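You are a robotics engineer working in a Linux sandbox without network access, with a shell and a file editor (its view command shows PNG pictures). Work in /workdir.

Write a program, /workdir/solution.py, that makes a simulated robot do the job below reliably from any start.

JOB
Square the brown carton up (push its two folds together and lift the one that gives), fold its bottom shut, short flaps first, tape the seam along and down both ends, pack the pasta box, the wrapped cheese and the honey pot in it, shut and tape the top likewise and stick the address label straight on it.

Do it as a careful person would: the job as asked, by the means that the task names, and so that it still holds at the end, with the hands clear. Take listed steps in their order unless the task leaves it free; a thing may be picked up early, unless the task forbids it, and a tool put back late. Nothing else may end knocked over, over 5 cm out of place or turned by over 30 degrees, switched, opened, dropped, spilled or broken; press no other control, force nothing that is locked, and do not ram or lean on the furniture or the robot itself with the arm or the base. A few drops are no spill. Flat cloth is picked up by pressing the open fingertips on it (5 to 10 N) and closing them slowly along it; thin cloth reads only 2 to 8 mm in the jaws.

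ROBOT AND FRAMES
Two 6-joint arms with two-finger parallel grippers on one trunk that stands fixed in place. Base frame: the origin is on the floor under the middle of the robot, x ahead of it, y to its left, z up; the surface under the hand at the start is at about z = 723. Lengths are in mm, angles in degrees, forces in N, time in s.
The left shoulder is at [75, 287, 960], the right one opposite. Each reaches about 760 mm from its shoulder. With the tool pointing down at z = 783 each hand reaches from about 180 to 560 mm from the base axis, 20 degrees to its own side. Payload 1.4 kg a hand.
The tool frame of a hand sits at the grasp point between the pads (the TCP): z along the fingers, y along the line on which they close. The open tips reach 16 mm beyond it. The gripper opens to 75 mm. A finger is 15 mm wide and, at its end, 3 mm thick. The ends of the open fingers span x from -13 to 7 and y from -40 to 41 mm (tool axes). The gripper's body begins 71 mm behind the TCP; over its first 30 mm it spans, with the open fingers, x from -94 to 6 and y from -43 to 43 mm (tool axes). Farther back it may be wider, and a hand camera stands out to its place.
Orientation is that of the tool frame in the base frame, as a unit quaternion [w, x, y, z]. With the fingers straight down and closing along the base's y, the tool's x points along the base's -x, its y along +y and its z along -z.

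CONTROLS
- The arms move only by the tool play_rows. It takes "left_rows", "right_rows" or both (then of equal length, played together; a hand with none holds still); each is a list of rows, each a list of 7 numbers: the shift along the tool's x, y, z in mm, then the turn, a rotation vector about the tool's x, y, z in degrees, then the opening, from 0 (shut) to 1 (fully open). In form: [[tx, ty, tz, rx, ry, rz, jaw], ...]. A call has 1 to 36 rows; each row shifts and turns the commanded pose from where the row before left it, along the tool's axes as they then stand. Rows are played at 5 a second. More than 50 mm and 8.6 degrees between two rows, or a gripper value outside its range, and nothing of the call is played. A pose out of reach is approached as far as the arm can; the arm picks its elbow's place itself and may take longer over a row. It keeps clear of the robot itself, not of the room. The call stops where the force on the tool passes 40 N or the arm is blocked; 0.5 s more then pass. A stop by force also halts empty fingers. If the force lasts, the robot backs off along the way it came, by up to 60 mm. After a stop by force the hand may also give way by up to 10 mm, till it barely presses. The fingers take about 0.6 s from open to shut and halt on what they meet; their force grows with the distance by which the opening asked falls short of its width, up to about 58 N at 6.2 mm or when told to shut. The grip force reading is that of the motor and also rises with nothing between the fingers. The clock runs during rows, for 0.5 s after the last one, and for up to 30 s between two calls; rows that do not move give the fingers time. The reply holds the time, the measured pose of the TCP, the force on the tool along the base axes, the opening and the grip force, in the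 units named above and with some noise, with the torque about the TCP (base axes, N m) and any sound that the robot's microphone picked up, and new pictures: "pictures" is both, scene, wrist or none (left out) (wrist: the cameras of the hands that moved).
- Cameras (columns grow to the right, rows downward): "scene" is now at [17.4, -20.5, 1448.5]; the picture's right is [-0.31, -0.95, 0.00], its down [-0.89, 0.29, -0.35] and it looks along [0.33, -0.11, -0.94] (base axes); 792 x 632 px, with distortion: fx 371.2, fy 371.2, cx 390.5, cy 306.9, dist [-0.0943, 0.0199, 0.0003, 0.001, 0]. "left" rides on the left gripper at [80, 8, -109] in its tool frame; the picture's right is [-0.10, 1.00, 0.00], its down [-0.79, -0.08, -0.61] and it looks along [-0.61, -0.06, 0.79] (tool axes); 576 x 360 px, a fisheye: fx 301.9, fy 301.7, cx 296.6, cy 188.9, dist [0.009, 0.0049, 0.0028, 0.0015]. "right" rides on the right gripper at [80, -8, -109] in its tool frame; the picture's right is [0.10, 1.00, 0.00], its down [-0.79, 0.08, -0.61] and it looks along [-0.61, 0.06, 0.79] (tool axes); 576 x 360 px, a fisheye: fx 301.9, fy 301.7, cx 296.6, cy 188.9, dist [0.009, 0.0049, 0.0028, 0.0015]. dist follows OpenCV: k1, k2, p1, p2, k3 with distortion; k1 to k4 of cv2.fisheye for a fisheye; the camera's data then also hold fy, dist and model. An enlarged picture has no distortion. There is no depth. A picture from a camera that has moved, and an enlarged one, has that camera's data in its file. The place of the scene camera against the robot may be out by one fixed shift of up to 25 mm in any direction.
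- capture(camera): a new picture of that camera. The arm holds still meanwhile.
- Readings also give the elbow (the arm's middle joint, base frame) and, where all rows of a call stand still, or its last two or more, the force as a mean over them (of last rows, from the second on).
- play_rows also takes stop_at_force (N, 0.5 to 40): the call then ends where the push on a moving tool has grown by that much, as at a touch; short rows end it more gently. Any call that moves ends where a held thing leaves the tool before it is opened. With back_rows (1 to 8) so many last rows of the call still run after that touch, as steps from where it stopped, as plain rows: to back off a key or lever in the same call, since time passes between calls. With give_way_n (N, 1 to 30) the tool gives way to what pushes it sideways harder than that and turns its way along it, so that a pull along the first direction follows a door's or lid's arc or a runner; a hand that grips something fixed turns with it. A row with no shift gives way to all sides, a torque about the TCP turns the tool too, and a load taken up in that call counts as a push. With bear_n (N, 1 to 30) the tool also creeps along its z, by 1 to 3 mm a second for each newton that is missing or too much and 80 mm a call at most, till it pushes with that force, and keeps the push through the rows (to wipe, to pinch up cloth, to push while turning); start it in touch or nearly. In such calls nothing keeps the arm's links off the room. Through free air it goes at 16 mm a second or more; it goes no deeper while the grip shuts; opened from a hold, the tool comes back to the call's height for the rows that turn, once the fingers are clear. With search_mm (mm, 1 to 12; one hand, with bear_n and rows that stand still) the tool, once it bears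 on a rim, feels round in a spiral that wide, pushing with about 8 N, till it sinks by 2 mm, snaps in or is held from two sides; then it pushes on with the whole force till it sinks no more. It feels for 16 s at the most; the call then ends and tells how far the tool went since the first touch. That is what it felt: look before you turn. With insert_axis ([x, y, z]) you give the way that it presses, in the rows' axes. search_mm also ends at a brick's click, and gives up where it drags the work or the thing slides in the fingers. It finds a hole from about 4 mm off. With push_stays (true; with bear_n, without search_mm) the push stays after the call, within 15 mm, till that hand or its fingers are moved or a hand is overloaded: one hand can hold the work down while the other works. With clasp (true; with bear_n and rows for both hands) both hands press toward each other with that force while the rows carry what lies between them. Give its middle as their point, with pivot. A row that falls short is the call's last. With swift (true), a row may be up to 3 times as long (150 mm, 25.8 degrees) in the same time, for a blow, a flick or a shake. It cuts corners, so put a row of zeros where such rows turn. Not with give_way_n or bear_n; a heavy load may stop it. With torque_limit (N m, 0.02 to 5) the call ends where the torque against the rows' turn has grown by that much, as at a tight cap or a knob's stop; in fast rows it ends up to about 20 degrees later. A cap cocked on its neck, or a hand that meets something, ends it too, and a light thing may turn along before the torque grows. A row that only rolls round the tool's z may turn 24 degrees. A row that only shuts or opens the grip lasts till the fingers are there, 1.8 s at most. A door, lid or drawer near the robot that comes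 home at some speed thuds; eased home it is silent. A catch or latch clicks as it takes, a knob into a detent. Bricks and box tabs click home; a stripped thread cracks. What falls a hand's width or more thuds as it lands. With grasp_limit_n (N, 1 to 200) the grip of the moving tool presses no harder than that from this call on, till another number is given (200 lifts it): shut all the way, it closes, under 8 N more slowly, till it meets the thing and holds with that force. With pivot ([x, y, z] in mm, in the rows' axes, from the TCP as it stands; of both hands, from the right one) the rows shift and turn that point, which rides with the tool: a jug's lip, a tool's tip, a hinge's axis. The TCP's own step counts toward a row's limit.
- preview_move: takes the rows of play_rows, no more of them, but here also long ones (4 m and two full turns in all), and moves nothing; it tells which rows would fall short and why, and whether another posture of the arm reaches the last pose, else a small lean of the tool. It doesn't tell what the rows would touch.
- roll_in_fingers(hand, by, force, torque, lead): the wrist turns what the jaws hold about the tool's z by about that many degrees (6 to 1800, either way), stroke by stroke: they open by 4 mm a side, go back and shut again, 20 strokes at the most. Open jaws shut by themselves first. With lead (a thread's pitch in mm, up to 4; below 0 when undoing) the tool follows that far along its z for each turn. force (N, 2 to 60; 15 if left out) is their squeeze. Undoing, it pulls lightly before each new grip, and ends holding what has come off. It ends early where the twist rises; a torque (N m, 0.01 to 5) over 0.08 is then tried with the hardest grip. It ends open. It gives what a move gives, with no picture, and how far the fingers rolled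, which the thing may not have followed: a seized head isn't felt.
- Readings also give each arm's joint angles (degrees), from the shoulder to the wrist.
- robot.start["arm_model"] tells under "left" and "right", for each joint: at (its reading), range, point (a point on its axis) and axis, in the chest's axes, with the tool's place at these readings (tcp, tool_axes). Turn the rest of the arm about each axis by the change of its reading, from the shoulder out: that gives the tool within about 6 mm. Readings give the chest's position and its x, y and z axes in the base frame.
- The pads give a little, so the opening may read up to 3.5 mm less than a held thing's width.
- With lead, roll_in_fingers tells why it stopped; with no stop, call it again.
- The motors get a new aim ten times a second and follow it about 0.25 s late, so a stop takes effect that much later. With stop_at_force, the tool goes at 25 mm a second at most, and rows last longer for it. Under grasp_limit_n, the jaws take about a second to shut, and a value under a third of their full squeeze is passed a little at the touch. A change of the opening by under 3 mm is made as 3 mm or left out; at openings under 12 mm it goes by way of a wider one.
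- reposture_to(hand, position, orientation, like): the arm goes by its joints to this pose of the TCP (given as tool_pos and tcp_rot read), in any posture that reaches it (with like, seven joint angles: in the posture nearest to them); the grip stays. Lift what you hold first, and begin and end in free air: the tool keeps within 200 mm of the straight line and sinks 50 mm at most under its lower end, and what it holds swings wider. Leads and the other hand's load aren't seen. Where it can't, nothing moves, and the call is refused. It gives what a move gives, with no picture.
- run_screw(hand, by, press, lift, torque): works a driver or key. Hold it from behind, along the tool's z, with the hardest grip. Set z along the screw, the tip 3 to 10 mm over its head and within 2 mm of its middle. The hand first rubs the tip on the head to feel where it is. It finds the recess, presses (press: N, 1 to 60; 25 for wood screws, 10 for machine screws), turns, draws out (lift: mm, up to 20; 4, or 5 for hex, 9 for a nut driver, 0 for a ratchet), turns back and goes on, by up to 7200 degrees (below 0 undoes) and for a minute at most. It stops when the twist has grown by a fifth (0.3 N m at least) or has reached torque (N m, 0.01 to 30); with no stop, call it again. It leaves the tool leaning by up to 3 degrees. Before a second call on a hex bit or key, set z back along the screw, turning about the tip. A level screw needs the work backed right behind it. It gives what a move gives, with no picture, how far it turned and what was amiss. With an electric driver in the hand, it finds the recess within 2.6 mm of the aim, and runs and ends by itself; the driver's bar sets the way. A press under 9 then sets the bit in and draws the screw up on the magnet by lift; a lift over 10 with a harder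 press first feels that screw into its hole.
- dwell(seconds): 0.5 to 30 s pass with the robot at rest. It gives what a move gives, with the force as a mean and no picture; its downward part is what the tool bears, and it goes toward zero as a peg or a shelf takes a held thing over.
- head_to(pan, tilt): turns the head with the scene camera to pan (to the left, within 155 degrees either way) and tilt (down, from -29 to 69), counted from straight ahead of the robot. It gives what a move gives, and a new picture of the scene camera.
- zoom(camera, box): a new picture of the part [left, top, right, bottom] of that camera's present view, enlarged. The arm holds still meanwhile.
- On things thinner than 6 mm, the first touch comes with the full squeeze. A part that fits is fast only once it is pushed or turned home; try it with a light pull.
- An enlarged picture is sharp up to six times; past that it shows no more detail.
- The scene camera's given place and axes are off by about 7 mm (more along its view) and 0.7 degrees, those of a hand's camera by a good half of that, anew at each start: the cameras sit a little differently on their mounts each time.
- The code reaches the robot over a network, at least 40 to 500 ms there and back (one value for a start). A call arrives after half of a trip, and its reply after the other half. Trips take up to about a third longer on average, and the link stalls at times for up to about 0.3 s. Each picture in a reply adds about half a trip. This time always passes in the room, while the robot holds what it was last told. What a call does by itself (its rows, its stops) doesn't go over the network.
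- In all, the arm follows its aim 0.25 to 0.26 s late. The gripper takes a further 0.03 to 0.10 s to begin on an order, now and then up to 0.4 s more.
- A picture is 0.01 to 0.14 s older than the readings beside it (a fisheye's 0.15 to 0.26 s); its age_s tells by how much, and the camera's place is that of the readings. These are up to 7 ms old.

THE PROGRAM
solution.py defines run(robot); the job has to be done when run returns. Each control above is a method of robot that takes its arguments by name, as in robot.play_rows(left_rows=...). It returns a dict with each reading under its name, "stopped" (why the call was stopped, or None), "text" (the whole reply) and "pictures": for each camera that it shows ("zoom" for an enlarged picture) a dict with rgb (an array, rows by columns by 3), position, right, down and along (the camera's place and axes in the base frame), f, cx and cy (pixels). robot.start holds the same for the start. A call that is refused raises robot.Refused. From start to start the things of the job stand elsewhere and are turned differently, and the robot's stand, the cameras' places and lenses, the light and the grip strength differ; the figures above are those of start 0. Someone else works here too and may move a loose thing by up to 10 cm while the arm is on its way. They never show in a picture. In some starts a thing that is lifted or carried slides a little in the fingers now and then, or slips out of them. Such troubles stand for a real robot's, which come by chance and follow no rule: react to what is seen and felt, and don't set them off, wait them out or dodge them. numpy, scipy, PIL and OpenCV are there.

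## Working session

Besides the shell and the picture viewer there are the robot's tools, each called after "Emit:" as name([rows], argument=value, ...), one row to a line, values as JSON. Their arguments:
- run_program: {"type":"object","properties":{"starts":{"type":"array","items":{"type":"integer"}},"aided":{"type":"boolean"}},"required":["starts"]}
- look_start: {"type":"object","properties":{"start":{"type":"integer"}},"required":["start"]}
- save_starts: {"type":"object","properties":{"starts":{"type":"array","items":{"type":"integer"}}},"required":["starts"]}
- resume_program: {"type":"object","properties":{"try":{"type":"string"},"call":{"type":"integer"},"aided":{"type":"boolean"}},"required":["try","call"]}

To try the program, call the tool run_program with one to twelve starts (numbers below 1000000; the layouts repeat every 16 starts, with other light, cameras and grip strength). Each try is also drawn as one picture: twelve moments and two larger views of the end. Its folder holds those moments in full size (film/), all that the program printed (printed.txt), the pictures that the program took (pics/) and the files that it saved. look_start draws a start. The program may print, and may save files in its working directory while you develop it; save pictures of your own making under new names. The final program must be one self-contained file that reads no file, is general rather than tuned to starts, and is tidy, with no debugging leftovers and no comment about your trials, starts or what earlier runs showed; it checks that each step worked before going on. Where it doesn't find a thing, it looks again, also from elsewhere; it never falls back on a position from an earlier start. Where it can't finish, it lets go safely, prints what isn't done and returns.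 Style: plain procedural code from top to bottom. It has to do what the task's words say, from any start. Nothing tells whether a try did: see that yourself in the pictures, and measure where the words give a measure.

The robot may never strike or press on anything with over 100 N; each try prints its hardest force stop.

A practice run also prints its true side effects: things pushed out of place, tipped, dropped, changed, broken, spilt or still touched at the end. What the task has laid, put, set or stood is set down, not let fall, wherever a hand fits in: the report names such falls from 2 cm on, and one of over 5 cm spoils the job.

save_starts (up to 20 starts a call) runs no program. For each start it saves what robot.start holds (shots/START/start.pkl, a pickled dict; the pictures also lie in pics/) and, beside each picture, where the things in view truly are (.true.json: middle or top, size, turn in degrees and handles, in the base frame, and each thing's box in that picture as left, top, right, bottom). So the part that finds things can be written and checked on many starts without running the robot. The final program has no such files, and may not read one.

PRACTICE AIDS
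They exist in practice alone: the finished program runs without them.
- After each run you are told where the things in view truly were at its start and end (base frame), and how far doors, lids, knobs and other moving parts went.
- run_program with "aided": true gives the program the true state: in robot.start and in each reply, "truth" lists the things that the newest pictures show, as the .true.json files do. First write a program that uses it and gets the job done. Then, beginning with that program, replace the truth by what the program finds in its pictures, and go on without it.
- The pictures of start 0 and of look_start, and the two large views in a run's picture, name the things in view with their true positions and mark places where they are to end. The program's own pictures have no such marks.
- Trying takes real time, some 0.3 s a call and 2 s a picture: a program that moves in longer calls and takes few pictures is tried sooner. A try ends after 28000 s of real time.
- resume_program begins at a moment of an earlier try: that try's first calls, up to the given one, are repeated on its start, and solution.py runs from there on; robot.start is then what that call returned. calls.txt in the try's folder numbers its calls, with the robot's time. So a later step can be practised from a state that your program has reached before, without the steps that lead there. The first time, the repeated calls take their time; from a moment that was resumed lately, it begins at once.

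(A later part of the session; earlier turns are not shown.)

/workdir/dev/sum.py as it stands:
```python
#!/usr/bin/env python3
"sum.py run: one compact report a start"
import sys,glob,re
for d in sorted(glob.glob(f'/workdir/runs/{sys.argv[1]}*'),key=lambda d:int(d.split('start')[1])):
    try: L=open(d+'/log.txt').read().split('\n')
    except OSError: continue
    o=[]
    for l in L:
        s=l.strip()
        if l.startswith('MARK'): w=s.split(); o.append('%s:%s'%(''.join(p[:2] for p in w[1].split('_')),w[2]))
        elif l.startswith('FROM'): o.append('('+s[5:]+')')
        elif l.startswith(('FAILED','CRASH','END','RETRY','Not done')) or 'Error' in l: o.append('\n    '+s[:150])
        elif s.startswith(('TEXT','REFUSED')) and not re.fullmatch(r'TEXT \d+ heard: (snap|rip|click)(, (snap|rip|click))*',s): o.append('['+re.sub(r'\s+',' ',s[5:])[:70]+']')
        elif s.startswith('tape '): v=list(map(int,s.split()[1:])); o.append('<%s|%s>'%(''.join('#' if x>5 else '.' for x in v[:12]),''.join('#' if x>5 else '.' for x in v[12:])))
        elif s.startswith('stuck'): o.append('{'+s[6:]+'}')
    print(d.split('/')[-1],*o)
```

Emit:
run_program(starts=[230,231,232,233,234,235,236,238,239,241,242,243])

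```text
start 230: the program ran to its end; ended at 1358 s after 519 calls; force stops 0; side effects: none; picture: runs/149_start230/film.png
truly, at the start (base frame, mm): brown carton middle [367.0, 33.0, 725.0], turned -83.0 degrees; pasta box middle [402.0, 379.0, 750.0], turned 109.0 degrees; brown carton inside top [323.0, 27.0, 806.0], turned -83.0 degrees; wrapped cheese middle [277.0, 313.0, 740.0], turned -92.0 degrees; honey pot middle [313.0, -483.0, 751.0], turned 83.0 degrees; address label middle [539.0, 347.0, 795.0], turned -113.0 degrees; brown carton back bottom flap middle [295.0, -137.0, 734.0], turned to 0.0 degrees (shut 90.0, open 0.0); brown carton front bottom flap middle [277.0, 22.0, 725.0], turned to 0.0 degrees (shut 90.0, open 0.0); brown carton left bottom flap middle [276.0, 62.0, 731.0], turned to 0.0 degrees (shut 90.0, open 0.0); brown carton back wall middle [386.0, -126.0, 734.0], turned to 178.0 degrees (shut 90.0, open 0.0); brown carton left wall middle [362.0, 72.0, 731.0], turned to 2.0 degrees (shut 90.0, open 0.0); brown carton left top flap middle [449.0, 83.0, 731.0], turned to 0.0 degrees (shut 90.0, open 0.0); label feeder middle [563.0, 337.0, 757.0], turned -113.0 degrees; brown carton back top flap middle [477.0, -115.0, 734.0], turned to 0.0 degrees (shut 90.0, open 0.0); brown carton front top flap middle [458.0, 43.0, 725.0], turned to 0.0 degrees (shut 90.0, open 0.0); red tape gun middle [418.0, -326.0, 749.0], turned -1.0 degrees
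truly, at the end (base frame, mm): brown carton middle [485.0, 134.0, 775.0], turned 17.0 degrees; wrapped cheese middle [501.0, 75.0, 750.0], turned -163.0 degrees; address label middle [500.0, 94.0, 828.0], turned -73.0 degrees; red tape gun middle [424.0, -326.0, 749.0], turned -1.0 degrees; label feeder middle [563.0, 337.0, 757.0], turned -113.0 degrees
truly, parts that move: brown carton back bottom flap turns from 90 (shut) to 0 (open) degrees: 0 at the start, -4.6 to 90.9 on the way, 90 at the end; brown carton front bottom flap turns from 90 (shut) to 0 (open) degrees: 0 at the start, 0 to 90.9 on the way, 90 at the end; brown carton left bottom flap turns from 90 (shut) to 0 (open) degrees: 0 at the start, 0 to 162 on the way, 89.7 at the end; brown carton back wall turns from 90 (shut) to 0 (open) degrees: 178 at the start, 45 to 178 on the way, 90.7 at the end; brown carton left wall turns from 90 (shut) to 0 (open) degrees: 2 at the start, 2 to 135 on the way, 89.3 at the end; brown carton left top flap turns from 90 (shut) to 0 (open) degrees: 0 at the start, -1.9 to 161.5 on the way, 98.5 at the end; brown carton back top flap turns from 90 (shut) to 0 (open) degrees: 0 at the start, -47.7 to 90.3 on the way, 90.1 at the end; brown carton front top flap turns from 90 (shut) to 0 (open) degrees: 0 at the start, -53 to 90.7 on the way, 90.3 at the end
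The carton is packed, taped and labelled.

start 231: the program ran to its end; ended at 473 s after 145 calls; force stops 0; side effects: parcel back is still touched; parcel right top is still touched; picture: runs/149_start231/film.png
truly, at the start (base frame, mm): brown carton middle [317.0, 16.0, 725.0], turned -84.0 degrees; pasta box middle [403.0, 271.0, 750.0], turned 16.0 degrees; brown carton inside top [273.0, 11.0, 806.0], turned -84.0 degrees; wrapped cheese middle [271.0, 322.0, 740.0], turned -164.0 degrees; honey pot middle [339.0, -452.0, 751.0], turned 59.0 degrees; address label middle [564.0, 333.0, 795.0], turned -112.0 degrees; brown carton front bottom flap middle [226.0, 6.0, 725.0], turned to 0.0 degrees (shut 90.0, open 0.0); brown carton back bottom flap middle [243.0, -153.0, 734.0], turned to 0.0 degrees (shut 90.0, open 0.0); brown carton left bottom flap middle [226.0, 47.0, 731.0], turned to 0.0 degrees (shut 90.0, open 0.0); brown carton back wall middle [334.0, -143.0, 734.0], turned to 178.0 degrees (shut 90.0, open 0.0); brown carton left wall middle [313.0, 56.0, 731.0], turned to 2.0 degrees (shut 90.0, open 0.0); brown carton front top flap middle [408.0, 26.0, 725.0], turned to 0.0 degrees (shut 90.0, open 0.0); brown carton left top flap middle [400.0, 65.0, 731.0], turned to 0.0 degrees (shut 90.0, open 0.0); brown carton back top flap middle [425.0, -133.0, 734.0], turned to 0.0 degrees (shut 90.0, open 0.0); red tape gun middle [408.0, -320.0, 749.0], turned 0.0 degrees; label feeder middle [588.0, 324.0, 757.0], turned -112.0 degrees
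truly, at the end (base frame, mm): brown carton middle [276.0, -508.0, 835.0], turned -125.0 degrees; pasta box middle [403.0, 271.0, 750.0], turned 16.0 degrees; wrapped cheese middle [271.0, 322.0, 740.0], turned -164.0 degrees; address label middle [564.0, 333.0, 795.0], turned -112.0 degrees; brown carton back top flap middle [414.0, -475.0, 957.0], turned to -1.0 degrees (shut 90.0, open 0.0); brown carton back wall middle [340.0, -422.0, 958.0], turned to 73.7 degrees (shut 90.0, open 0.0); brown carton right top flap middle [314.0, -608.0, 949.0], turned to -4.4 degrees (shut 90.0, open 0.0); brown carton right wall middle [245.0, -555.0, 948.0], turned to 106.3 degrees (shut 90.0, open 0.0); brown carton back bottom flap middle [265.0, -369.0, 960.0], turned to -0.1 degrees (shut 90.0, open 0.0); brown carton right bottom flap middle [173.0, -505.0, 950.0], turned to -1.1 degrees (shut 90.0, open 0.0); brown carton front top flap middle [350.0, -561.0, 834.0], turned to 1.1 degrees (shut 90.0, open 0.0); brown carton left top flap middle [442.0, -426.0, 844.0], turned to 1.1 degrees (shut 90.0, open 0.0); brown carton left wall middle [371.0, -374.0, 845.0], turned to 106.3 degrees (shut 90.0, open 0.0); brown carton front bottom flap middle [201.0, -455.0, 837.0], turned to 0.9 degrees (shut 90.0, open 0.0); brown carton left bottom flap middle [308.0, -316.0, 837.0], turned to -21.0 degrees (shut 90.0, open 0.0); red tape gun middle [409.0, -320.0, 749.0], turned 0.0 degrees
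truly, parts that move: brown carton front bottom flap turns from 90 (shut) to 0 (open) degrees: 0 at the start, 0 to 1.9 on the way, 0.9 at the end; brown carton back bottom flap turns from 90 (shut) to 0 (open) degrees: 0 at the start, -2.5 to 2.1 on the way, -0.1 at the end; brown carton left bottom flap turns from 90 (shut) to 0 (open) degrees: 0 at the start, -44.5 to 1.2 on the way, -21 at the end; brown carton back wall turns from 90 (shut) to 0 (open) degrees: 178 at the start, 45 to 178 on the way, 73.7 at the end; brown carton left wall turns from 90 (shut) to 0 (open) degrees: 2 at the start, 2 to 135 on the way, 106.3 at the end; brown carton front top flap turns from 90 (shut) to 0 (open) degrees: 0 at the start, 0 to 5.5 on the way, 1.1 at the end; brown carton left top flap turns from 90 (shut) to 0 (open) degrees: 0 at the start, 0 to 4.1 on the way, 1.1 at the end; brown carton back top flap turns from 90 (shut) to 0 (open) degrees: 0 at the start, -5.2 to 0 on the way, -1 at the end
Trouble while squaring the carton up: the carton is not as it should be.
Trouble while squaring the carton up: the carton is not as it should be.
Trouble while squaring the carton up: the carton is not as it should be.
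Trouble while squaring the carton up: the carton is not as it should be.
Trouble while squaring the carton up: the carton is not as it should be.
Not done: squaring the carton up, standing it up, folding its bottom shut, taping its bottom, turning it over, packing it, folding its top shut, taping its top, sticking the label on.

start 232: the program ran to its end; ended at 1385 s after 499 calls; force stops 0; side effects: none; picture: runs/149_start232/film.png
truly, at the start (base frame, mm): brown carton middle [505.0, 115.0, 725.0], turned -90.0 degrees; pasta box middle [392.0, 477.0, 750.0], turned -6.0 degrees; brown carton inside top [460.0, 115.0, 806.0], turned -90.0 degrees; wrapped cheese middle [414.0, 325.0, 740.0], turned -175.0 degrees; honey pot middle [376.0, -453.0, 751.0], turned 50.0 degrees; address label middle [630.0, 350.0, 795.0], turned -90.0 degrees; brown carton back bottom flap middle [414.0, -45.0, 734.0], turned to 0.0 degrees (shut 90.0, open 0.0); brown carton front bottom flap middle [414.0, 115.0, 725.0], turned to 0.0 degrees (shut 90.0, open 0.0); brown carton back wall middle [505.0, -45.0, 734.0], turned to 178.0 degrees (shut 90.0, open 0.0); brown carton left bottom flap middle [418.0, 155.0, 731.0], turned to 0.0 degrees (shut 90.0, open 0.0); brown carton left wall middle [505.0, 155.0, 731.0], turned to 2.0 degrees (shut 90.0, open 0.0); brown carton back top flap middle [596.0, -45.0, 734.0], turned to 0.0 degrees (shut 90.0, open 0.0); red tape gun middle [509.0, -270.0, 749.0], turned 0.0 degrees; brown carton front top flap middle [596.0, 115.0, 725.0], turned to 0.0 degrees (shut 90.0, open 0.0); brown carton left top flap middle [592.0, 155.0, 731.0], turned to 0.0 degrees (shut 90.0, open 0.0)
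truly, at the end (base frame, mm): brown carton middle [477.0, 134.0, 775.0], turned 18.0 degrees; wrapped cheese middle [494.0, 74.0, 750.0], turned -162.0 degrees; address label middle [492.0, 97.0, 828.0], turned -72.0 degrees; red tape gun middle [507.0, -269.0, 749.0], turned 0.0 degrees
truly, parts that move: brown carton back bottom flap turns from 90 (shut) to 0 (open) degrees: 0 at the start, -4.5 to 90.8 on the way, 90 at the end; brown carton front bottom flap turns from 90 (shut) to 0 (open) degrees: 0 at the start, 0 to 91 on the way, 90 at the end; brown carton back wall turns from 90 (shut) to 0 (open) degrees: 178 at the start, 45 to 178 on the way, 89.3 at the end; brown carton left bottom flap turns from 90 (shut) to 0 (open) degrees: 0 at the start, 0 to 162.8 on the way, 89.7 at the end; brown carton left wall turns from 90 (shut) to 0 (open) degrees: 2 at the start, 2 to 135 on the way, 90.7 at the end; brown carton back top flap turns from 90 (shut) to 0 (open) degrees: 0 at the start, -49.8 to 90.3 on the way, 90.1 at the end; brown carton front top flap turns from 90 (shut) to 0 (open) degrees: 0 at the start, -52.2 to 90.7 on the way, 90.3 at the end; brown carton left top flap turns from 90 (shut) to 0 (open) degrees: 0 at the start, -2.6 to 160.7 on the way, 97.9 at the end
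The carton is packed, taped and labelled.

start 233: the program ran to its end; ended at 1346 s after 524 calls; force stops 0; side effects: none; picture: runs/149_start233/film.png
truly, at the start (base frame, mm): brown carton middle [466.0, 163.0, 725.0], turned -81.0 degrees; pasta box middle [534.0, 461.0, 750.0], turned 21.0 degrees; brown carton inside top [422.0, 156.0, 806.0], turned -81.0 degrees; wrapped cheese middle [392.0, 469.0, 740.0], turned 20.0 degrees; honey pot middle [387.0, -392.0, 751.0], turned -165.0 degrees; address label middle [647.0, 389.0, 795.0], turned -94.0 degrees; brown carton back bottom flap middle [401.0, -10.0, 734.0], turned to 0.0 degrees (shut 90.0, open 0.0); brown carton left bottom flap middle [373.0, 188.0, 731.0], turned to 0.0 degrees (shut 90.0, open 0.0); brown carton front bottom flap middle [376.0, 148.0, 725.0], turned to 0.0 degrees (shut 90.0, open 0.0); brown carton left wall middle [459.0, 202.0, 731.0], turned to 2.0 degrees (shut 90.0, open 0.0); brown carton back wall middle [492.0, 5.0, 734.0], turned to 178.0 degrees (shut 90.0, open 0.0); brown carton left top flap middle [546.0, 217.0, 731.0], turned to 0.0 degrees (shut 90.0, open 0.0); brown carton front top flap middle [556.0, 178.0, 725.0], turned to 0.0 degrees (shut 90.0, open 0.0); brown carton back top flap middle [582.0, 20.0, 734.0], turned to 0.0 degrees (shut 90.0, open 0.0); red tape gun middle [528.0, -228.0, 749.0], turned 1.0 degrees; label feeder middle [673.0, 388.0, 757.0], turned -94.0 degrees
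truly, at the end (base frame, mm): brown carton middle [493.0, 130.0, 775.0], turned 14.0 degrees; wrapped cheese middle [509.0, 70.0, 750.0], turned 15.0 degrees; address label middle [507.0, 90.0, 828.0], turned -75.0 degrees; red tape gun middle [530.0, -230.0, 749.0], turned 1.0 degrees; label feeder middle [673.0, 388.0, 757.0], turned -94.0 degrees
truly, parts that move: brown carton back bottom flap turns from 90 (shut) to 0 (open) degrees: 0 at the start, -5.8 to 90.6 on the way, 90 at the end; brown carton left bottom flap turns from 90 (shut) to 0 (open) degrees: 0 at the start, 0 to 161.7 on the way, 89.7 at the end; brown carton front bottom flap turns from 90 (shut) to 0 (open) degrees: 0 at the start, 0 to 90.6 on the way, 90 at the end; brown carton left wall turns from 90 (shut) to 0 (open) degrees: 2 at the start, 2 to 135 on the way, 88.2 at the end; brown carton back wall turns from 90 (shut) to 0 (open) degrees: 178 at the start, 45 to 178 on the way, 91.8 at the end; brown carton left top flap turns from 90 (shut) to 0 (open) degrees: 0 at the start, -3.5 to 163.2 on the way, 99.6 at the end; brown carton front top flap turns from 90 (shut) to 0 (open) degrees: 0 at the start, -52.8 to 90.6 on the way, 90.3 at the end; brown carton back top flap turns from 90 (shut) to 0 (open) degrees: 0 at the start, -49.2 to 90.3 on the way, 90.1 at the end
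The carton is packed, taped and labelled.

start 234: the program ran to its end; ended at 1360 s after 504 calls; force stops 0; side effects: none; picture: runs/149_start234/film.png
truly, at the start (base frame, mm): brown carton middle [451.0, 113.0, 725.0], turned -91.0 degrees; pasta box middle [517.0, 396.0, 750.0], turned 133.0 degrees; brown carton inside top [407.0, 114.0, 806.0], turned -91.0 degrees; wrapped cheese middle [321.0, 364.0, 740.0], turned 144.0 degrees; honey pot middle [398.0, -456.0, 751.0], turned 46.0 degrees; address label middle [665.0, 279.0, 795.0], turned -112.0 degrees; brown carton back bottom flap middle [356.0, -45.0, 734.0], turned to 0.0 degrees (shut 90.0, open 0.0); brown carton back wall middle [448.0, -47.0, 734.0], turned to 178.0 degrees (shut 90.0, open 0.0); brown carton front bottom flap middle [360.0, 115.0, 725.0], turned to 0.0 degrees (shut 90.0, open 0.0); brown carton left bottom flap middle [365.0, 155.0, 731.0], turned to 0.0 degrees (shut 90.0, open 0.0); brown carton left wall middle [452.0, 153.0, 731.0], turned to 2.0 degrees (shut 90.0, open 0.0); brown carton back top flap middle [539.0, -49.0, 734.0], turned to 0.0 degrees (shut 90.0, open 0.0); brown carton front top flap middle [543.0, 110.0, 725.0], turned to 0.0 degrees (shut 90.0, open 0.0); brown carton left top flap middle [540.0, 151.0, 731.0], turned to 0.0 degrees (shut 90.0, open 0.0); red tape gun middle [443.0, -330.0, 749.0], turned 4.0 degrees
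truly, at the end (base frame, mm): brown carton middle [482.0, 136.0, 775.0], turned 19.0 degrees; wrapped cheese middle [500.0, 78.0, 750.0], turned -161.0 degrees; address label middle [494.0, 94.0, 828.0], turned -72.0 degrees; red tape gun middle [446.0, -330.0, 749.0], turned 4.0 degrees
truly, parts that move: brown carton back bottom flap turns from 90 (shut) to 0 (open) degrees: 0 at the start, -5.9 to 90.6 on the way, 90 at the end; brown carton back wall turns from 90 (shut) to 0 (open) degrees: 178 at the start, 45 to 178 on the way, 88.8 at the end; brown carton front bottom flap turns from 90 (shut) to 0 (open) degrees: 0 at the start, 0 to 90.7 on the way, 90 at the end; brown carton left bottom flap turns from 90 (shut) to 0 (open) degrees: 0 at the start, 0 to 160.9 on the way, 89.7 at the end; brown carton left wall turns from 90 (shut) to 0 (open) degrees: 2 at the start, 2 to 135 on the way, 91.2 at the end; brown carton back top flap turns from 90 (shut) to 0 (open) degrees: 0 at the start, -51.6 to 90.3 on the way, 90.1 at the end; brown carton front top flap turns from 90 (shut) to 0 (open) degrees: 0 at the start, -54.1 to 90.5 on the way, 90.3 at the end; brown carton left top flap turns from 90 (shut) to 0 (open) degrees: 0 at the start, -4.6 to 164.1 on the way, 100.2 at the end
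The carton is packed, taped and labelled.

start 235: the program ran to its end; ended at 1511 s after 493 calls; force stops 0; side effects: none; picture: runs/149_start235/film.png
truly, at the start (base frame, mm): brown carton middle [423.0, 155.0, 725.0], turned -75.0 degrees; pasta box middle [380.0, 426.0, 750.0], turned 135.0 degrees; brown carton inside top [380.0, 144.0, 806.0], turned -75.0 degrees; wrapped cheese middle [404.0, 553.0, 740.0], turned 29.0 degrees; honey pot middle [355.0, -373.0, 751.0], turned -99.0 degrees; address label middle [521.0, 421.0, 795.0], turned -115.0 degrees; brown carton back bottom flap middle [376.0, -23.0, 734.0], turned to 0.0 degrees (shut 90.0, open 0.0); brown carton front bottom flap middle [334.0, 131.0, 725.0], turned to 0.0 degrees (shut 90.0, open 0.0); brown carton left bottom flap middle [328.0, 171.0, 731.0], turned to 0.0 degrees (shut 90.0, open 0.0); brown carton back wall middle [464.0, 1.0, 734.0], turned to 178.0 degrees (shut 90.0, open 0.0); brown carton left wall middle [412.0, 194.0, 731.0], turned to 2.0 degrees (shut 90.0, open 0.0); brown carton back top flap middle [552.0, 24.0, 734.0], turned to 0.0 degrees (shut 90.0, open 0.0); brown carton front top flap middle [511.0, 179.0, 725.0], turned to 0.0 degrees (shut 90.0, open 0.0); brown carton left top flap middle [497.0, 216.0, 731.0], turned to 0.0 degrees (shut 90.0, open 0.0); red tape gun middle [400.0, -229.0, 749.0], turned 3.0 degrees; label feeder middle [545.0, 410.0, 757.0], turned -115.0 degrees
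truly, at the end (base frame, mm): brown carton middle [488.0, 140.0, 775.0], turned 19.0 degrees; wrapped cheese middle [502.0, 80.0, 750.0], turned 18.0 degrees; address label middle [500.0, 101.0, 828.0], turned -70.0 degrees; label feeder middle [545.0, 410.0, 757.0], turned -115.0 degrees; red tape gun middle [400.0, -229.0, 749.0], turned 3.0 degrees
truly, parts that move: brown carton back bottom flap turns from 90 (shut) to 0 (open) degrees: 0 at the start, -4.3 to 90.6 on the way, 90 at the end; brown carton front bottom flap turns from 90 (shut) to 0 (open) degrees: 0 at the start, 0 to 90.7 on the way, 90 at the end; brown carton left bottom flap turns from 90 (shut) to 0 (open) degrees: 0 at the start, 0 to 162.3 on the way, 89.7 at the end; brown carton back wall turns from 90 (shut) to 0 (open) degrees: 178 at the start, 45 to 178 on the way, 88.6 at the end; brown carton left wall turns from 90 (shut) to 0 (open) degrees: 2 at the start, 2 to 135 on the way, 91.4 at the end; brown carton back top flap turns from 90 (shut) to 0 (open) degrees: 0 at the start, -51.3 to 90.3 on the way, 90.1 at the end; brown carton front top flap turns from 90 (shut) to 0 (open) degrees: 0 at the start, -52.9 to 90.5 on the way, 90.2 at the end; brown carton left top flap turns from 90 (shut) to 0 (open) degrees: 0 at the start, -3.5 to 164.1 on the way, 100.2 at the end
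The carton is packed, taped and labelled.

start 236: the program ran to its end; ended at 1411 s after 497 calls; force stops 0; side effects: none; picture: runs/149_start236/film.png
truly, at the start (base frame, mm): pasta box middle [507.0, 426.0, 750.0], turned 89.0 degrees; brown carton inside top [406.0, 65.0, 806.0], turned -87.0 degrees; wrapped cheese middle [390.0, 324.0, 740.0], turned -136.0 degrees; honey pot middle [480.0, -476.0, 751.0], turned -87.0 degrees; address label middle [664.0, 313.0, 795.0], turned -95.0 degrees; brown carton back bottom flap middle [368.0, -97.0, 734.0], turned to 0.0 degrees (shut 90.0, open 0.0); brown carton back wall middle [459.0, -92.0, 734.0], turned to 178.0 degrees (shut 90.0, open 0.0); brown carton front bottom flap middle [359.0, 62.0, 725.0], turned to 0.0 degrees (shut 90.0, open 0.0); brown carton left bottom flap middle [361.0, 102.0, 731.0], turned to 0.0 degrees (shut 90.0, open 0.0); brown carton back top flap middle [550.0, -88.0, 734.0], turned to 0.0 degrees (shut 90.0, open 0.0); brown carton left wall middle [448.0, 107.0, 731.0], turned to 2.0 degrees (shut 90.0, open 0.0); brown carton front top flap middle [541.0, 72.0, 725.0], turned to 0.0 degrees (shut 90.0, open 0.0); brown carton left top flap middle [535.0, 112.0, 731.0], turned to 0.0 degrees (shut 90.0, open 0.0); red tape gun middle [489.0, -322.0, 749.0], turned 0.0 degrees
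truly, at the end (base frame, mm): brown carton middle [489.0, 124.0, 775.0], turned 18.0 degrees; wrapped cheese middle [504.0, 66.0, 750.0], turned -162.0 degrees; address label middle [503.0, 84.0, 828.0], turned -72.0 degrees; red tape gun middle [489.0, -321.0, 749.0], turned 0.0 degrees
truly, parts that move: brown carton back bottom flap turns from 90 (shut) to 0 (open) degrees: 0 at the start, -5.1 to 90.7 on the way, 90 at the end; brown carton back wall turns from 90 (shut) to 0 (open) degrees: 178 at the start, 45 to 178 on the way, 89 at the end; brown carton front bottom flap turns from 90 (shut) to 0 (open) degrees: 0 at the start, 0 to 90.8 on the way, 90 at the end; brown carton left bottom flap turns from 90 (shut) to 0 (open) degrees: 0 at the start, 0 to 159.1 on the way, 89.7 at the end; brown carton back top flap turns from 90 (shut) to 0 (open) degrees: 0 at the start, -51.8 to 90.3 on the way, 90.1 at the end; brown carton left wall turns from 90 (shut) to 0 (open) degrees: 2 at the start, 2 to 135 on the way, 91 at the end; brown carton front top flap turns from 90 (shut) to 0 (open) degrees: 0 at the start, -51.1 to 90.4 on the way, 90.3 at the end; brown carton left top flap turns from 90 (shut) to 0 (open) degrees: 0 at the start, -1.8 to 160.4 on the way, 97.7 at the end
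The carton is packed, taped and labelled.

start 238: the program ran to its end; ended at 1559 s after 536 calls; force stops 0; side effects: none; picture: runs/149_start238/film.png
truly, at the start (base frame, mm): brown carton middle [405.0, 65.0, 725.0], turned -90.0 degrees; pasta box middle [424.0, 338.0, 750.0], turned 160.0 degrees; brown carton inside top [360.0, 65.0, 806.0], turned -90.0 degrees; wrapped cheese middle [283.0, 407.0, 740.0], turned 38.0 degrees; honey pot middle [325.0, -448.0, 751.0], turned -25.0 degrees; address label middle [530.0, 300.0, 795.0], turned -90.0 degrees; brown carton back bottom flap middle [314.0, -95.0, 734.0], turned to 0.0 degrees (shut 90.0, open 0.0); brown carton front bottom flap middle [314.0, 65.0, 725.0], turned to 0.0 degrees (shut 90.0, open 0.0); brown carton back wall middle [405.0, -95.0, 734.0], turned to 178.0 degrees (shut 90.0, open 0.0); brown carton left bottom flap middle [318.0, 105.0, 731.0], turned to 0.0 degrees (shut 90.0, open 0.0); brown carton left wall middle [405.0, 105.0, 731.0], turned to 2.0 degrees (shut 90.0, open 0.0); brown carton back top flap middle [496.0, -95.0, 734.0], turned to 0.0 degrees (shut 90.0, open 0.0); brown carton front top flap middle [496.0, 65.0, 725.0], turned to 0.0 degrees (shut 90.0, open 0.0); brown carton left top flap middle [492.0, 105.0, 731.0], turned to 0.0 degrees (shut 90.0, open 0.0); label feeder middle [556.0, 300.0, 757.0], turned -90.0 degrees; red tape gun middle [408.0, -320.0, 749.0], turned 0.0 degrees
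truly, at the end (base frame, mm): brown carton middle [487.0, 136.0, 775.0], turned 22.0 degrees; wrapped cheese middle [505.0, 77.0, 750.0], turned 22.0 degrees; address label middle [500.0, 96.0, 828.0], turned -68.0 degrees; red tape gun middle [409.0, -321.0, 749.0], turned 0.0 degrees; label feeder middle [556.0, 300.0, 757.0], turned -90.0 degrees
truly, parts that move: brown carton back bottom flap turns from 90 (shut) to 0 (open) degrees: 0 at the start, -5.6 to 90.5 on the way, 90 at the end; brown carton front bottom flap turns from 90 (shut) to 0 (open) degrees: 0 at the start, 0 to 90.6 on the way, 90 at the end; brown carton back wall turns from 90 (shut) to 0 (open) degrees: 178 at the start, 45 to 178 on the way, 88.1 at the end; brown carton left bottom flap turns from 90 (shut) to 0 (open) degrees: 0 at the start, 0 to 161.1 on the way, 89.7 at the end; brown carton left wall turns from 90 (shut) to 0 (open) degrees: 2 at the start, 2 to 135 on the way, 91.9 at the end; brown carton back top flap turns from 90 (shut) to 0 (open) degrees: 0 at the start, -50.6 to 90.3 on the way, 90.1 at the end; brown carton front top flap turns from 90 (shut) to 0 (open) degrees: 0 at the start, -52.1 to 90.4 on the way, 90.3 at the end; brown carton left top flap turns from 90 (shut) to 0 (open) degrees: 0 at the start, -5.9 to 164.6 on the way, 100.5 at the end
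The carton is packed, taped and labelled.

start 239: the program ran to its end; ended at 1351 s after 509 calls; force stops 0; side effects: none; picture: runs/149_start239/film.png
truly, at the start (base frame, mm): pasta box middle [294.0, 333.0, 750.0], turned 56.0 degrees; brown carton inside top [389.0, 115.0, 806.0], turned -98.0 degrees; wrapped cheese middle [317.0, 467.0, 740.0], turned -90.0 degrees; honey pot middle [435.0, -445.0, 751.0], turned 113.0 degrees; address label middle [511.0, 359.0, 795.0], turned -82.0 degrees; brown carton back bottom flap middle [322.0, -37.0, 734.0], turned to 0.0 degrees (shut 90.0, open 0.0); brown carton left bottom flap middle [352.0, 160.0, 731.0], turned to 0.0 degrees (shut 90.0, open 0.0); brown carton left wall middle [439.0, 149.0, 731.0], turned to 2.0 degrees (shut 90.0, open 0.0); brown carton back wall middle [412.0, -49.0, 734.0], turned to 178.0 degrees (shut 90.0, open 0.0); brown carton front bottom flap middle [343.0, 121.0, 725.0], turned to 0.0 degrees (shut 90.0, open 0.0); label feeder middle [537.0, 363.0, 757.0], turned -82.0 degrees; brown carton left top flap middle [526.0, 137.0, 731.0], turned to 0.0 degrees (shut 90.0, open 0.0); brown carton back top flap middle [503.0, -62.0, 734.0], turned to 0.0 degrees (shut 90.0, open 0.0); brown carton front top flap middle [524.0, 97.0, 725.0], turned to 0.0 degrees (shut 90.0, open 0.0); red tape gun middle [429.0, -296.0, 749.0], turned -1.0 degrees
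truly, at the end (base frame, mm): brown carton middle [490.0, 136.0, 775.0], turned 18.0 degrees; wrapped cheese middle [506.0, 78.0, 750.0], turned -162.0 degrees; address label middle [502.0, 98.0, 828.0], turned -73.0 degrees; label feeder middle [537.0, 363.0, 757.0], turned -82.0 degrees; red tape gun middle [427.0, -297.0, 749.0], turned -2.0 degrees
truly, parts that move: brown carton back bottom flap turns from 90 (shut) to 0 (open) degrees: 0 at the start, -5.5 to 90.9 on the way, 90 at the end; brown carton left bottom flap turns from 90 (shut) to 0 (open) degrees: 0 at the start, 0 to 160.8 on the way, 89.7 at the end; brown carton left wall turns from 90 (shut) to 0 (open) degrees: 2 at the start, 2 to 134 on the way, 90 at the end; brown carton back wall turns from 90 (shut) to 0 (open) degrees: 178 at the start, 46 to 178 on the way, 90 at the end; brown carton front bottom flap turns from 90 (shut) to 0 (open) degrees: 0 at the start, 0 to 91 on the way, 90 at the end; brown carton left top flap turns from 90 (shut) to 0 (open) degrees: 0 at the start, -3.4 to 160.7 on the way, 98 at the end; brown carton back top flap turns from 90 (shut) to 0 (open) degrees: 0 at the start, -50.9 to 90.3 on the way, 90.1 at the end; brown carton front top flap turns from 90 (shut) to 0 (open) degrees: 0 at the start, -51.7 to 90.6 on the way, 90.3 at the end
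The carton is packed, taped and labelled.

start 241: the program ran to its end; ended at 1357 s after 510 calls; force stops 0; side effects: none; picture: runs/149_start241/film.png
truly, at the start (base frame, mm): brown carton middle [347.0, -33.0, 725.0], turned -71.0 degrees; pasta box middle [466.0, 378.0, 750.0], turned -25.0 degrees; brown carton inside top [305.0, -48.0, 806.0], turned -71.0 degrees; wrapped cheese middle [313.0, 285.0, 740.0], turned -74.0 degrees; honey pot middle [277.0, -519.0, 751.0], turned 102.0 degrees; address label middle [634.0, 184.0, 795.0], turned -87.0 degrees; brown carton back wall middle [400.0, -184.0, 734.0], turned to 178.0 degrees (shut 90.0, open 0.0); brown carton back bottom flap middle [314.0, -214.0, 734.0], turned to 0.0 degrees (shut 90.0, open 0.0); brown carton left wall middle [334.0, 5.0, 731.0], turned to 2.0 degrees (shut 90.0, open 0.0); brown carton back top flap middle [486.0, -154.0, 734.0], turned to 0.0 degrees (shut 90.0, open 0.0); brown carton left top flap middle [416.0, 34.0, 731.0], turned to 0.0 degrees (shut 90.0, open 0.0); brown carton front bottom flap middle [261.0, -63.0, 725.0], turned to 0.0 degrees (shut 90.0, open 0.0); brown carton left bottom flap middle [251.0, -24.0, 731.0], turned to 0.0 degrees (shut 90.0, open 0.0); brown carton front top flap middle [433.0, -3.0, 725.0], turned to 0.0 degrees (shut 90.0, open 0.0); red tape gun middle [406.0, -376.0, 749.0], turned 0.0 degrees; carton leaflet middle [721.0, -298.0, 853.0], turned -86.0 degrees
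truly, at the end (base frame, mm): brown carton middle [483.0, 80.0, 775.0], turned 15.0 degrees; wrapped cheese middle [499.0, 21.0, 750.0], turned 15.0 degrees; address label middle [491.0, 39.0, 828.0], turned -78.0 degrees; red tape gun middle [407.0, -376.0, 749.0], turned -2.0 degrees
truly, parts that move: brown carton back wall turns from 90 (shut) to 0 (open) degrees: 178 at the start, 45 to 178 on the way, 89.4 at the end; brown carton back bottom flap turns from 90 (shut) to 0 (open) degrees: 0 at the start, -6.9 to 90.7 on the way, 90 at the end; brown carton left wall turns from 90 (shut) to 0 (open) degrees: 2 at the start, 2 to 135 on the way, 90.6 at the end; brown carton back top flap turns from 90 (shut) to 0 (open) degrees: 0 at the start, -53.1 to 90.3 on the way, 90.1 at the end; brown carton left top flap turns from 90 (shut) to 0 (open) degrees: 0 at the start, -2.7 to 162.3 on the way, 98.8 at the end; brown carton front bottom flap turns from 90 (shut) to 0 (open) degrees: 0 at the start, 0 to 90.9 on the way, 90 at the end; brown carton left bottom flap turns from 90 (shut) to 0 (open) degrees: 0 at the start, 0 to 160.3 on the way, 89.7 at the end; brown carton front top flap turns from 90 (shut) to 0 (open) degrees: 0 at the start, -50.7 to 90.6 on the way, 90.3 at the end
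The carton is packed, taped and labelled.

start 242: the program ran to its end; ended at 1473 s after 535 calls; force stops 0; side effects: none; picture: runs/149_start242/film.png
truly, at the start (base frame, mm): pasta box middle [483.0, 317.0, 750.0], turned 14.0 degrees; brown carton inside top [503.0, 112.0, 806.0], turned -116.0 degrees; wrapped cheese middle [380.0, 429.0, 740.0], turned -72.0 degrees; honey pot middle [539.0, -402.0, 751.0], turned 1.0 degrees; address label middle [729.0, 291.0, 795.0], turned -79.0 degrees; brown carton back bottom flap middle [392.0, -12.0, 734.0], turned to 0.0 degrees (shut 90.0, open 0.0); brown carton right bottom flap middle [378.0, -50.0, 728.0], turned to -0.0 degrees (shut 90.0, open 0.0); brown carton back wall middle [474.0, -52.0, 734.0], turned to 178.0 degrees (shut 90.0, open 0.0); brown carton front bottom flap middle [461.0, 132.0, 725.0], turned to 0.0 degrees (shut 90.0, open 0.0); brown carton left bottom flap middle [482.0, 166.0, 731.0], turned to 0.0 degrees (shut 90.0, open 0.0); brown carton back top flap middle [556.0, -91.0, 734.0], turned to 0.0 degrees (shut 90.0, open 0.0); brown carton left wall middle [561.0, 128.0, 731.0], turned to 2.0 degrees (shut 90.0, open 0.0); brown carton front top flap middle [626.0, 53.0, 725.0], turned to 0.0 degrees (shut 90.0, open 0.0); red tape gun middle [519.0, -293.0, 749.0], turned -1.0 degrees; brown carton left top flap middle [639.0, 90.0, 731.0], turned to 0.0 degrees (shut 90.0, open 0.0)
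truly, at the end (base frame, mm): brown carton middle [490.0, 132.0, 775.0], turned 17.0 degrees; wrapped cheese middle [503.0, 72.0, 750.0], turned 17.0 degrees; address label middle [501.0, 94.0, 828.0], turned -75.0 degrees; red tape gun middle [520.0, -294.0, 749.0], turned -1.0 degrees
truly, parts that move: brown carton back bottom flap turns from 90 (shut) to 0 (open) degrees: 0 at the start, -4.6 to 90.6 on the way, 90 at the end; brown carton right bottom flap turns from 90 (shut) to 0 (open) degrees: -0 at the start, -0.6 to 161.4 on the way, 89.7 at the end; brown carton back wall turns from 90 (shut) to 0 (open) degrees: 178 at the start, 45 to 178 on the way, 88.4 at the end; brown carton front bottom flap turns from 90 (shut) to 0 (open) degrees: 0 at the start, 0 to 90.6 on the way, 90 at the end; brown carton left bottom flap turns from 90 (shut) to 0 (open) degrees: 0 at the start, -0.8 to 162.9 on the way, 89.7 at the end; brown carton back top flap turns from 90 (shut) to 0 (open) degrees: 0 at the start, -53.7 to 90.4 on the way, 90.1 at the end; brown carton left wall turns from 90 (shut) to 0 (open) degrees: 2 at the start, 2 to 135 on the way, 91.6 at the end; brown carton front top flap turns from 90 (shut) to 0 (open) degrees: 0 at the start, -50.2 to 90.4 on the way, 90.3 at the end
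The carton is packed, taped and labelled.

start 243: the program ran to its end; ended at 1434 s after 546 calls; force stops 0; side effects: none; picture: runs/149_start243/film.png
truly, at the start (base frame, mm): pasta box middle [571.0, 416.0, 750.0], turned 106.0 degrees; brown carton inside top [462.0, 145.0, 806.0], turned -100.0 degrees; wrapped cheese middle [368.0, 443.0, 740.0], turned 52.0 degrees; honey pot middle [415.0, -389.0, 751.0], turned -172.0 degrees; address label middle [760.0, 306.0, 795.0], turned -84.0 degrees; brown carton back bottom flap middle [388.0, -4.0, 734.0], turned to 0.0 degrees (shut 90.0, open 0.0); brown carton back wall middle [478.0, -20.0, 734.0], turned to 178.0 degrees (shut 90.0, open 0.0); brown carton left bottom flap middle [428.0, 192.0, 731.0], turned to 0.0 degrees (shut 90.0, open 0.0); brown carton front bottom flap middle [417.0, 153.0, 725.0], turned to 0.0 degrees (shut 90.0, open 0.0); brown carton back top flap middle [568.0, -37.0, 734.0], turned to 0.0 degrees (shut 90.0, open 0.0); brown carton left wall middle [514.0, 176.0, 731.0], turned to 2.0 degrees (shut 90.0, open 0.0); red tape gun middle [524.0, -251.0, 749.0], turned -4.0 degrees; brown carton front top flap middle [596.0, 121.0, 725.0], turned to 0.0 degrees (shut 90.0, open 0.0); brown carton left top flap middle [600.0, 161.0, 731.0], turned to 0.0 degrees (shut 90.0, open 0.0)
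truly, at the end (base frame, mm): brown carton middle [502.0, 139.0, 775.0], turned 15.0 degrees; wrapped cheese middle [518.0, 82.0, 750.0], turned 14.0 degrees; address label middle [517.0, 101.0, 828.0], turned -76.0 degrees; red tape gun middle [525.0, -252.0, 749.0], turned -5.0 degrees
truly, parts that move: brown carton back bottom flap turns from 90 (shut) to 0 (open) degrees: 0 at the start, -4.1 to 90.6 on the way, 90 at the end; brown carton back wall turns from 90 (shut) to 0 (open) degrees: 178 at the start, 45 to 178 on the way, 92.4 at the end; brown carton left bottom flap turns from 90 (shut) to 0 (open) degrees: 0 at the start, 0 to 160.9 on the way, 89.7 at the end; brown carton front bottom flap turns from 90 (shut) to 0 (open) degrees: 0 at the start, 0 to 90.6 on the way, 90 at the end; brown carton back top flap turns from 90 (shut) to 0 (open) degrees: 0 at the start, -51.2 to 90.3 on the way, 90.1 at the end; brown carton left wall turns from 90 (shut) to 0 (open) degrees: 2 at the start, 2 to 135 on the way, 87.6 at the end; brown carton front top flap turns from 90 (shut) to 0 (open) degrees: 0 at the start, -50.6 to 90.5 on the way, 90.3 at the end; brown carton left top flap turns from 90 (shut) to 0 (open) degrees: 0 at the start, -2.4 to 165.2 on the way, 100.8 at the end
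The carton is packed, taped and labelled.
```

```bash
cd /workdir; python3 dev/ends.py 149; python3 dev/sum.py 149; cat runs/149_start231/printed.txt; cat runs/149_start231/calls.txt | cut -c1-200 | tail -150
```

```text
Trouble while squaring the carton up: the carton is not as it should be.
Trouble while squaring the carton up: the carton is not as it should be.
Trouble while squaring the carton up: the carton is not as it should be.
Trouble while squaring the carton up: the carton is not as it should be.
Trouble while squaring the carton up: the carton is not as it should be.
Not done: squaring the carton up, standing it up, folding its bottom shut, taping its bottom, turning it over, packing it, folding its top shut, taping its top, sticking the label on.
1 1.6 s play_rows
2 2.4 s reposture_to
3 4.2 s play_rows
4 6.8 s play_rows
5 7.6 s reposture_to
6 10.2 s play_rows
7 11.3 s head_to
8 11.5 s zoom
9 13.8 s zoom
10 14.0 s capture
11 18.7 s play_rows
12 18.8 s capture
13 22.3 s play_rows
14 22.4 s capture
15 26.3 s play_rows
16 26.4 s capture
17 30.9 s play_rows
18 31.0 s capture
19 35.1 s play_rows
20 35.2 s capture
21 38.7 s play_rows
22 38.8 s capture
23 42.3 s play_rows
24 42.4 s capture
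25 47.5 s play_rows
26 47.6 s capture
27 51.5 s play_rows
28 51.6 s capture
29 55.5 s play_rows
30 55.6 s capture
31 60.6 s play_rows
32 60.8 s capture
33 66.9 s play_rows
34 67.0 s capture
35 70.5 s play_rows
36 70.6 s capture
37 74.5 s play_rows
38 74.6 s capture
39 79.1 s play_rows
40 79.2 s capture
41 83.3 s play_rows
42 83.4 s capture
43 87.1 s play_rows
44 87.2 s capture
45 90.7 s play_rows
46 90.8 s capture
47 96.1 s play_rows
48 96.2 s capture
49 100.1 s play_rows
50 100.2 s capture
51 104.3 s play_rows
52 104.4 s capture
53 108.9 s play_rows
54 109.0 s zoom
55 116.5 s head_to
56 116.7 s zoom
57 119.4 s zoom
58 119.8 s zoom
59 122.0 s zoom
60 122.3 s zoom
61 123.6 s zoom
62 124.0 s zoom
63 124.3 s zoom
64 124.6 s zoom
65 125.9 s zoom
66 126.2 s zoom
67 131.5 s play_rows
68 135.7 s play_rows
69 135.8 s zoom
70 138.0 s play_rows
71 139.4 s play_rows
72 140.8 s play_rows
73 142.8 s play_rows
74 144.2 s play_rows
75 146.2 s play_rows
76 147.3 s play_rows
77 149.8 s play_rows
78 152.2 s play_rows
79 152.3 s zoom
80 153.5 s play_rows
81 155.1 s play_rows
82 155.2 s zoom
83 157.4 s play_rows
84 158.8 s play_rows
85 160.8 s play_rows
86 162.2 s play_rows
87 163.6 s play_rows
88 165.6 s play_rows
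89 167.8 s play_rows
90 170.0 s play_rows
91 173.2 s play_rows
92 178.2 s play_rows
93 184.9 s play_rows
94 186.3 s play_rows
95 188.2 s play_rows
96 192.1 s play_rows
97 196.5 s play_rows
98 211.1 s dwell
99 214.7 s play_rows
100 215.8 s play_rows
101 219.9 s play_rows
102 220.0 s zoom
103 225.4 s zoom
104 229.1 s zoom
105 231.2 s play_rows
106 232.8 s play_rows
107 232.9 s zoom
108 245.6 s zoom
109 272.1 s zoom
110 277.9 s play_rows
111 279.3 s play_rows
112 283.5 s play_rows
113 286.7 s play_rows
114 294.7 s play_rows
115 299.9 s play_rows
116 302.6 s play_rows
117 304.4 s play_rows
118 306.6 s play_rows
119 307.4 s reposture_to
120 310.0 s play_rows
121 314.4 s play_rows
122 328.9 s dwell
123 332.5 s play_rows
124 333.7 s play_rows
125 338.1 s play_rows
126 338.2 s zoom
127 343.2 s zoom
128 346.6 s zoom
129 348.8 s play_rows
130 350.4 s play_rows
131 350.5 s zoom
132 362.7 s zoom
133 386.4 s zoom
134 388.4 s play_rows
135 390.0 s play_rows
136 390.1 s zoom
137 401.9 s zoom
138 427.8 s zoom
139 429.9 s play_rows
140 431.4 s play_rows
141 431.5 s zoom
142 444.2 s zoom
143 469.6 s zoom
144 471.6 s play_rows
145 473.2 s play_rows
```

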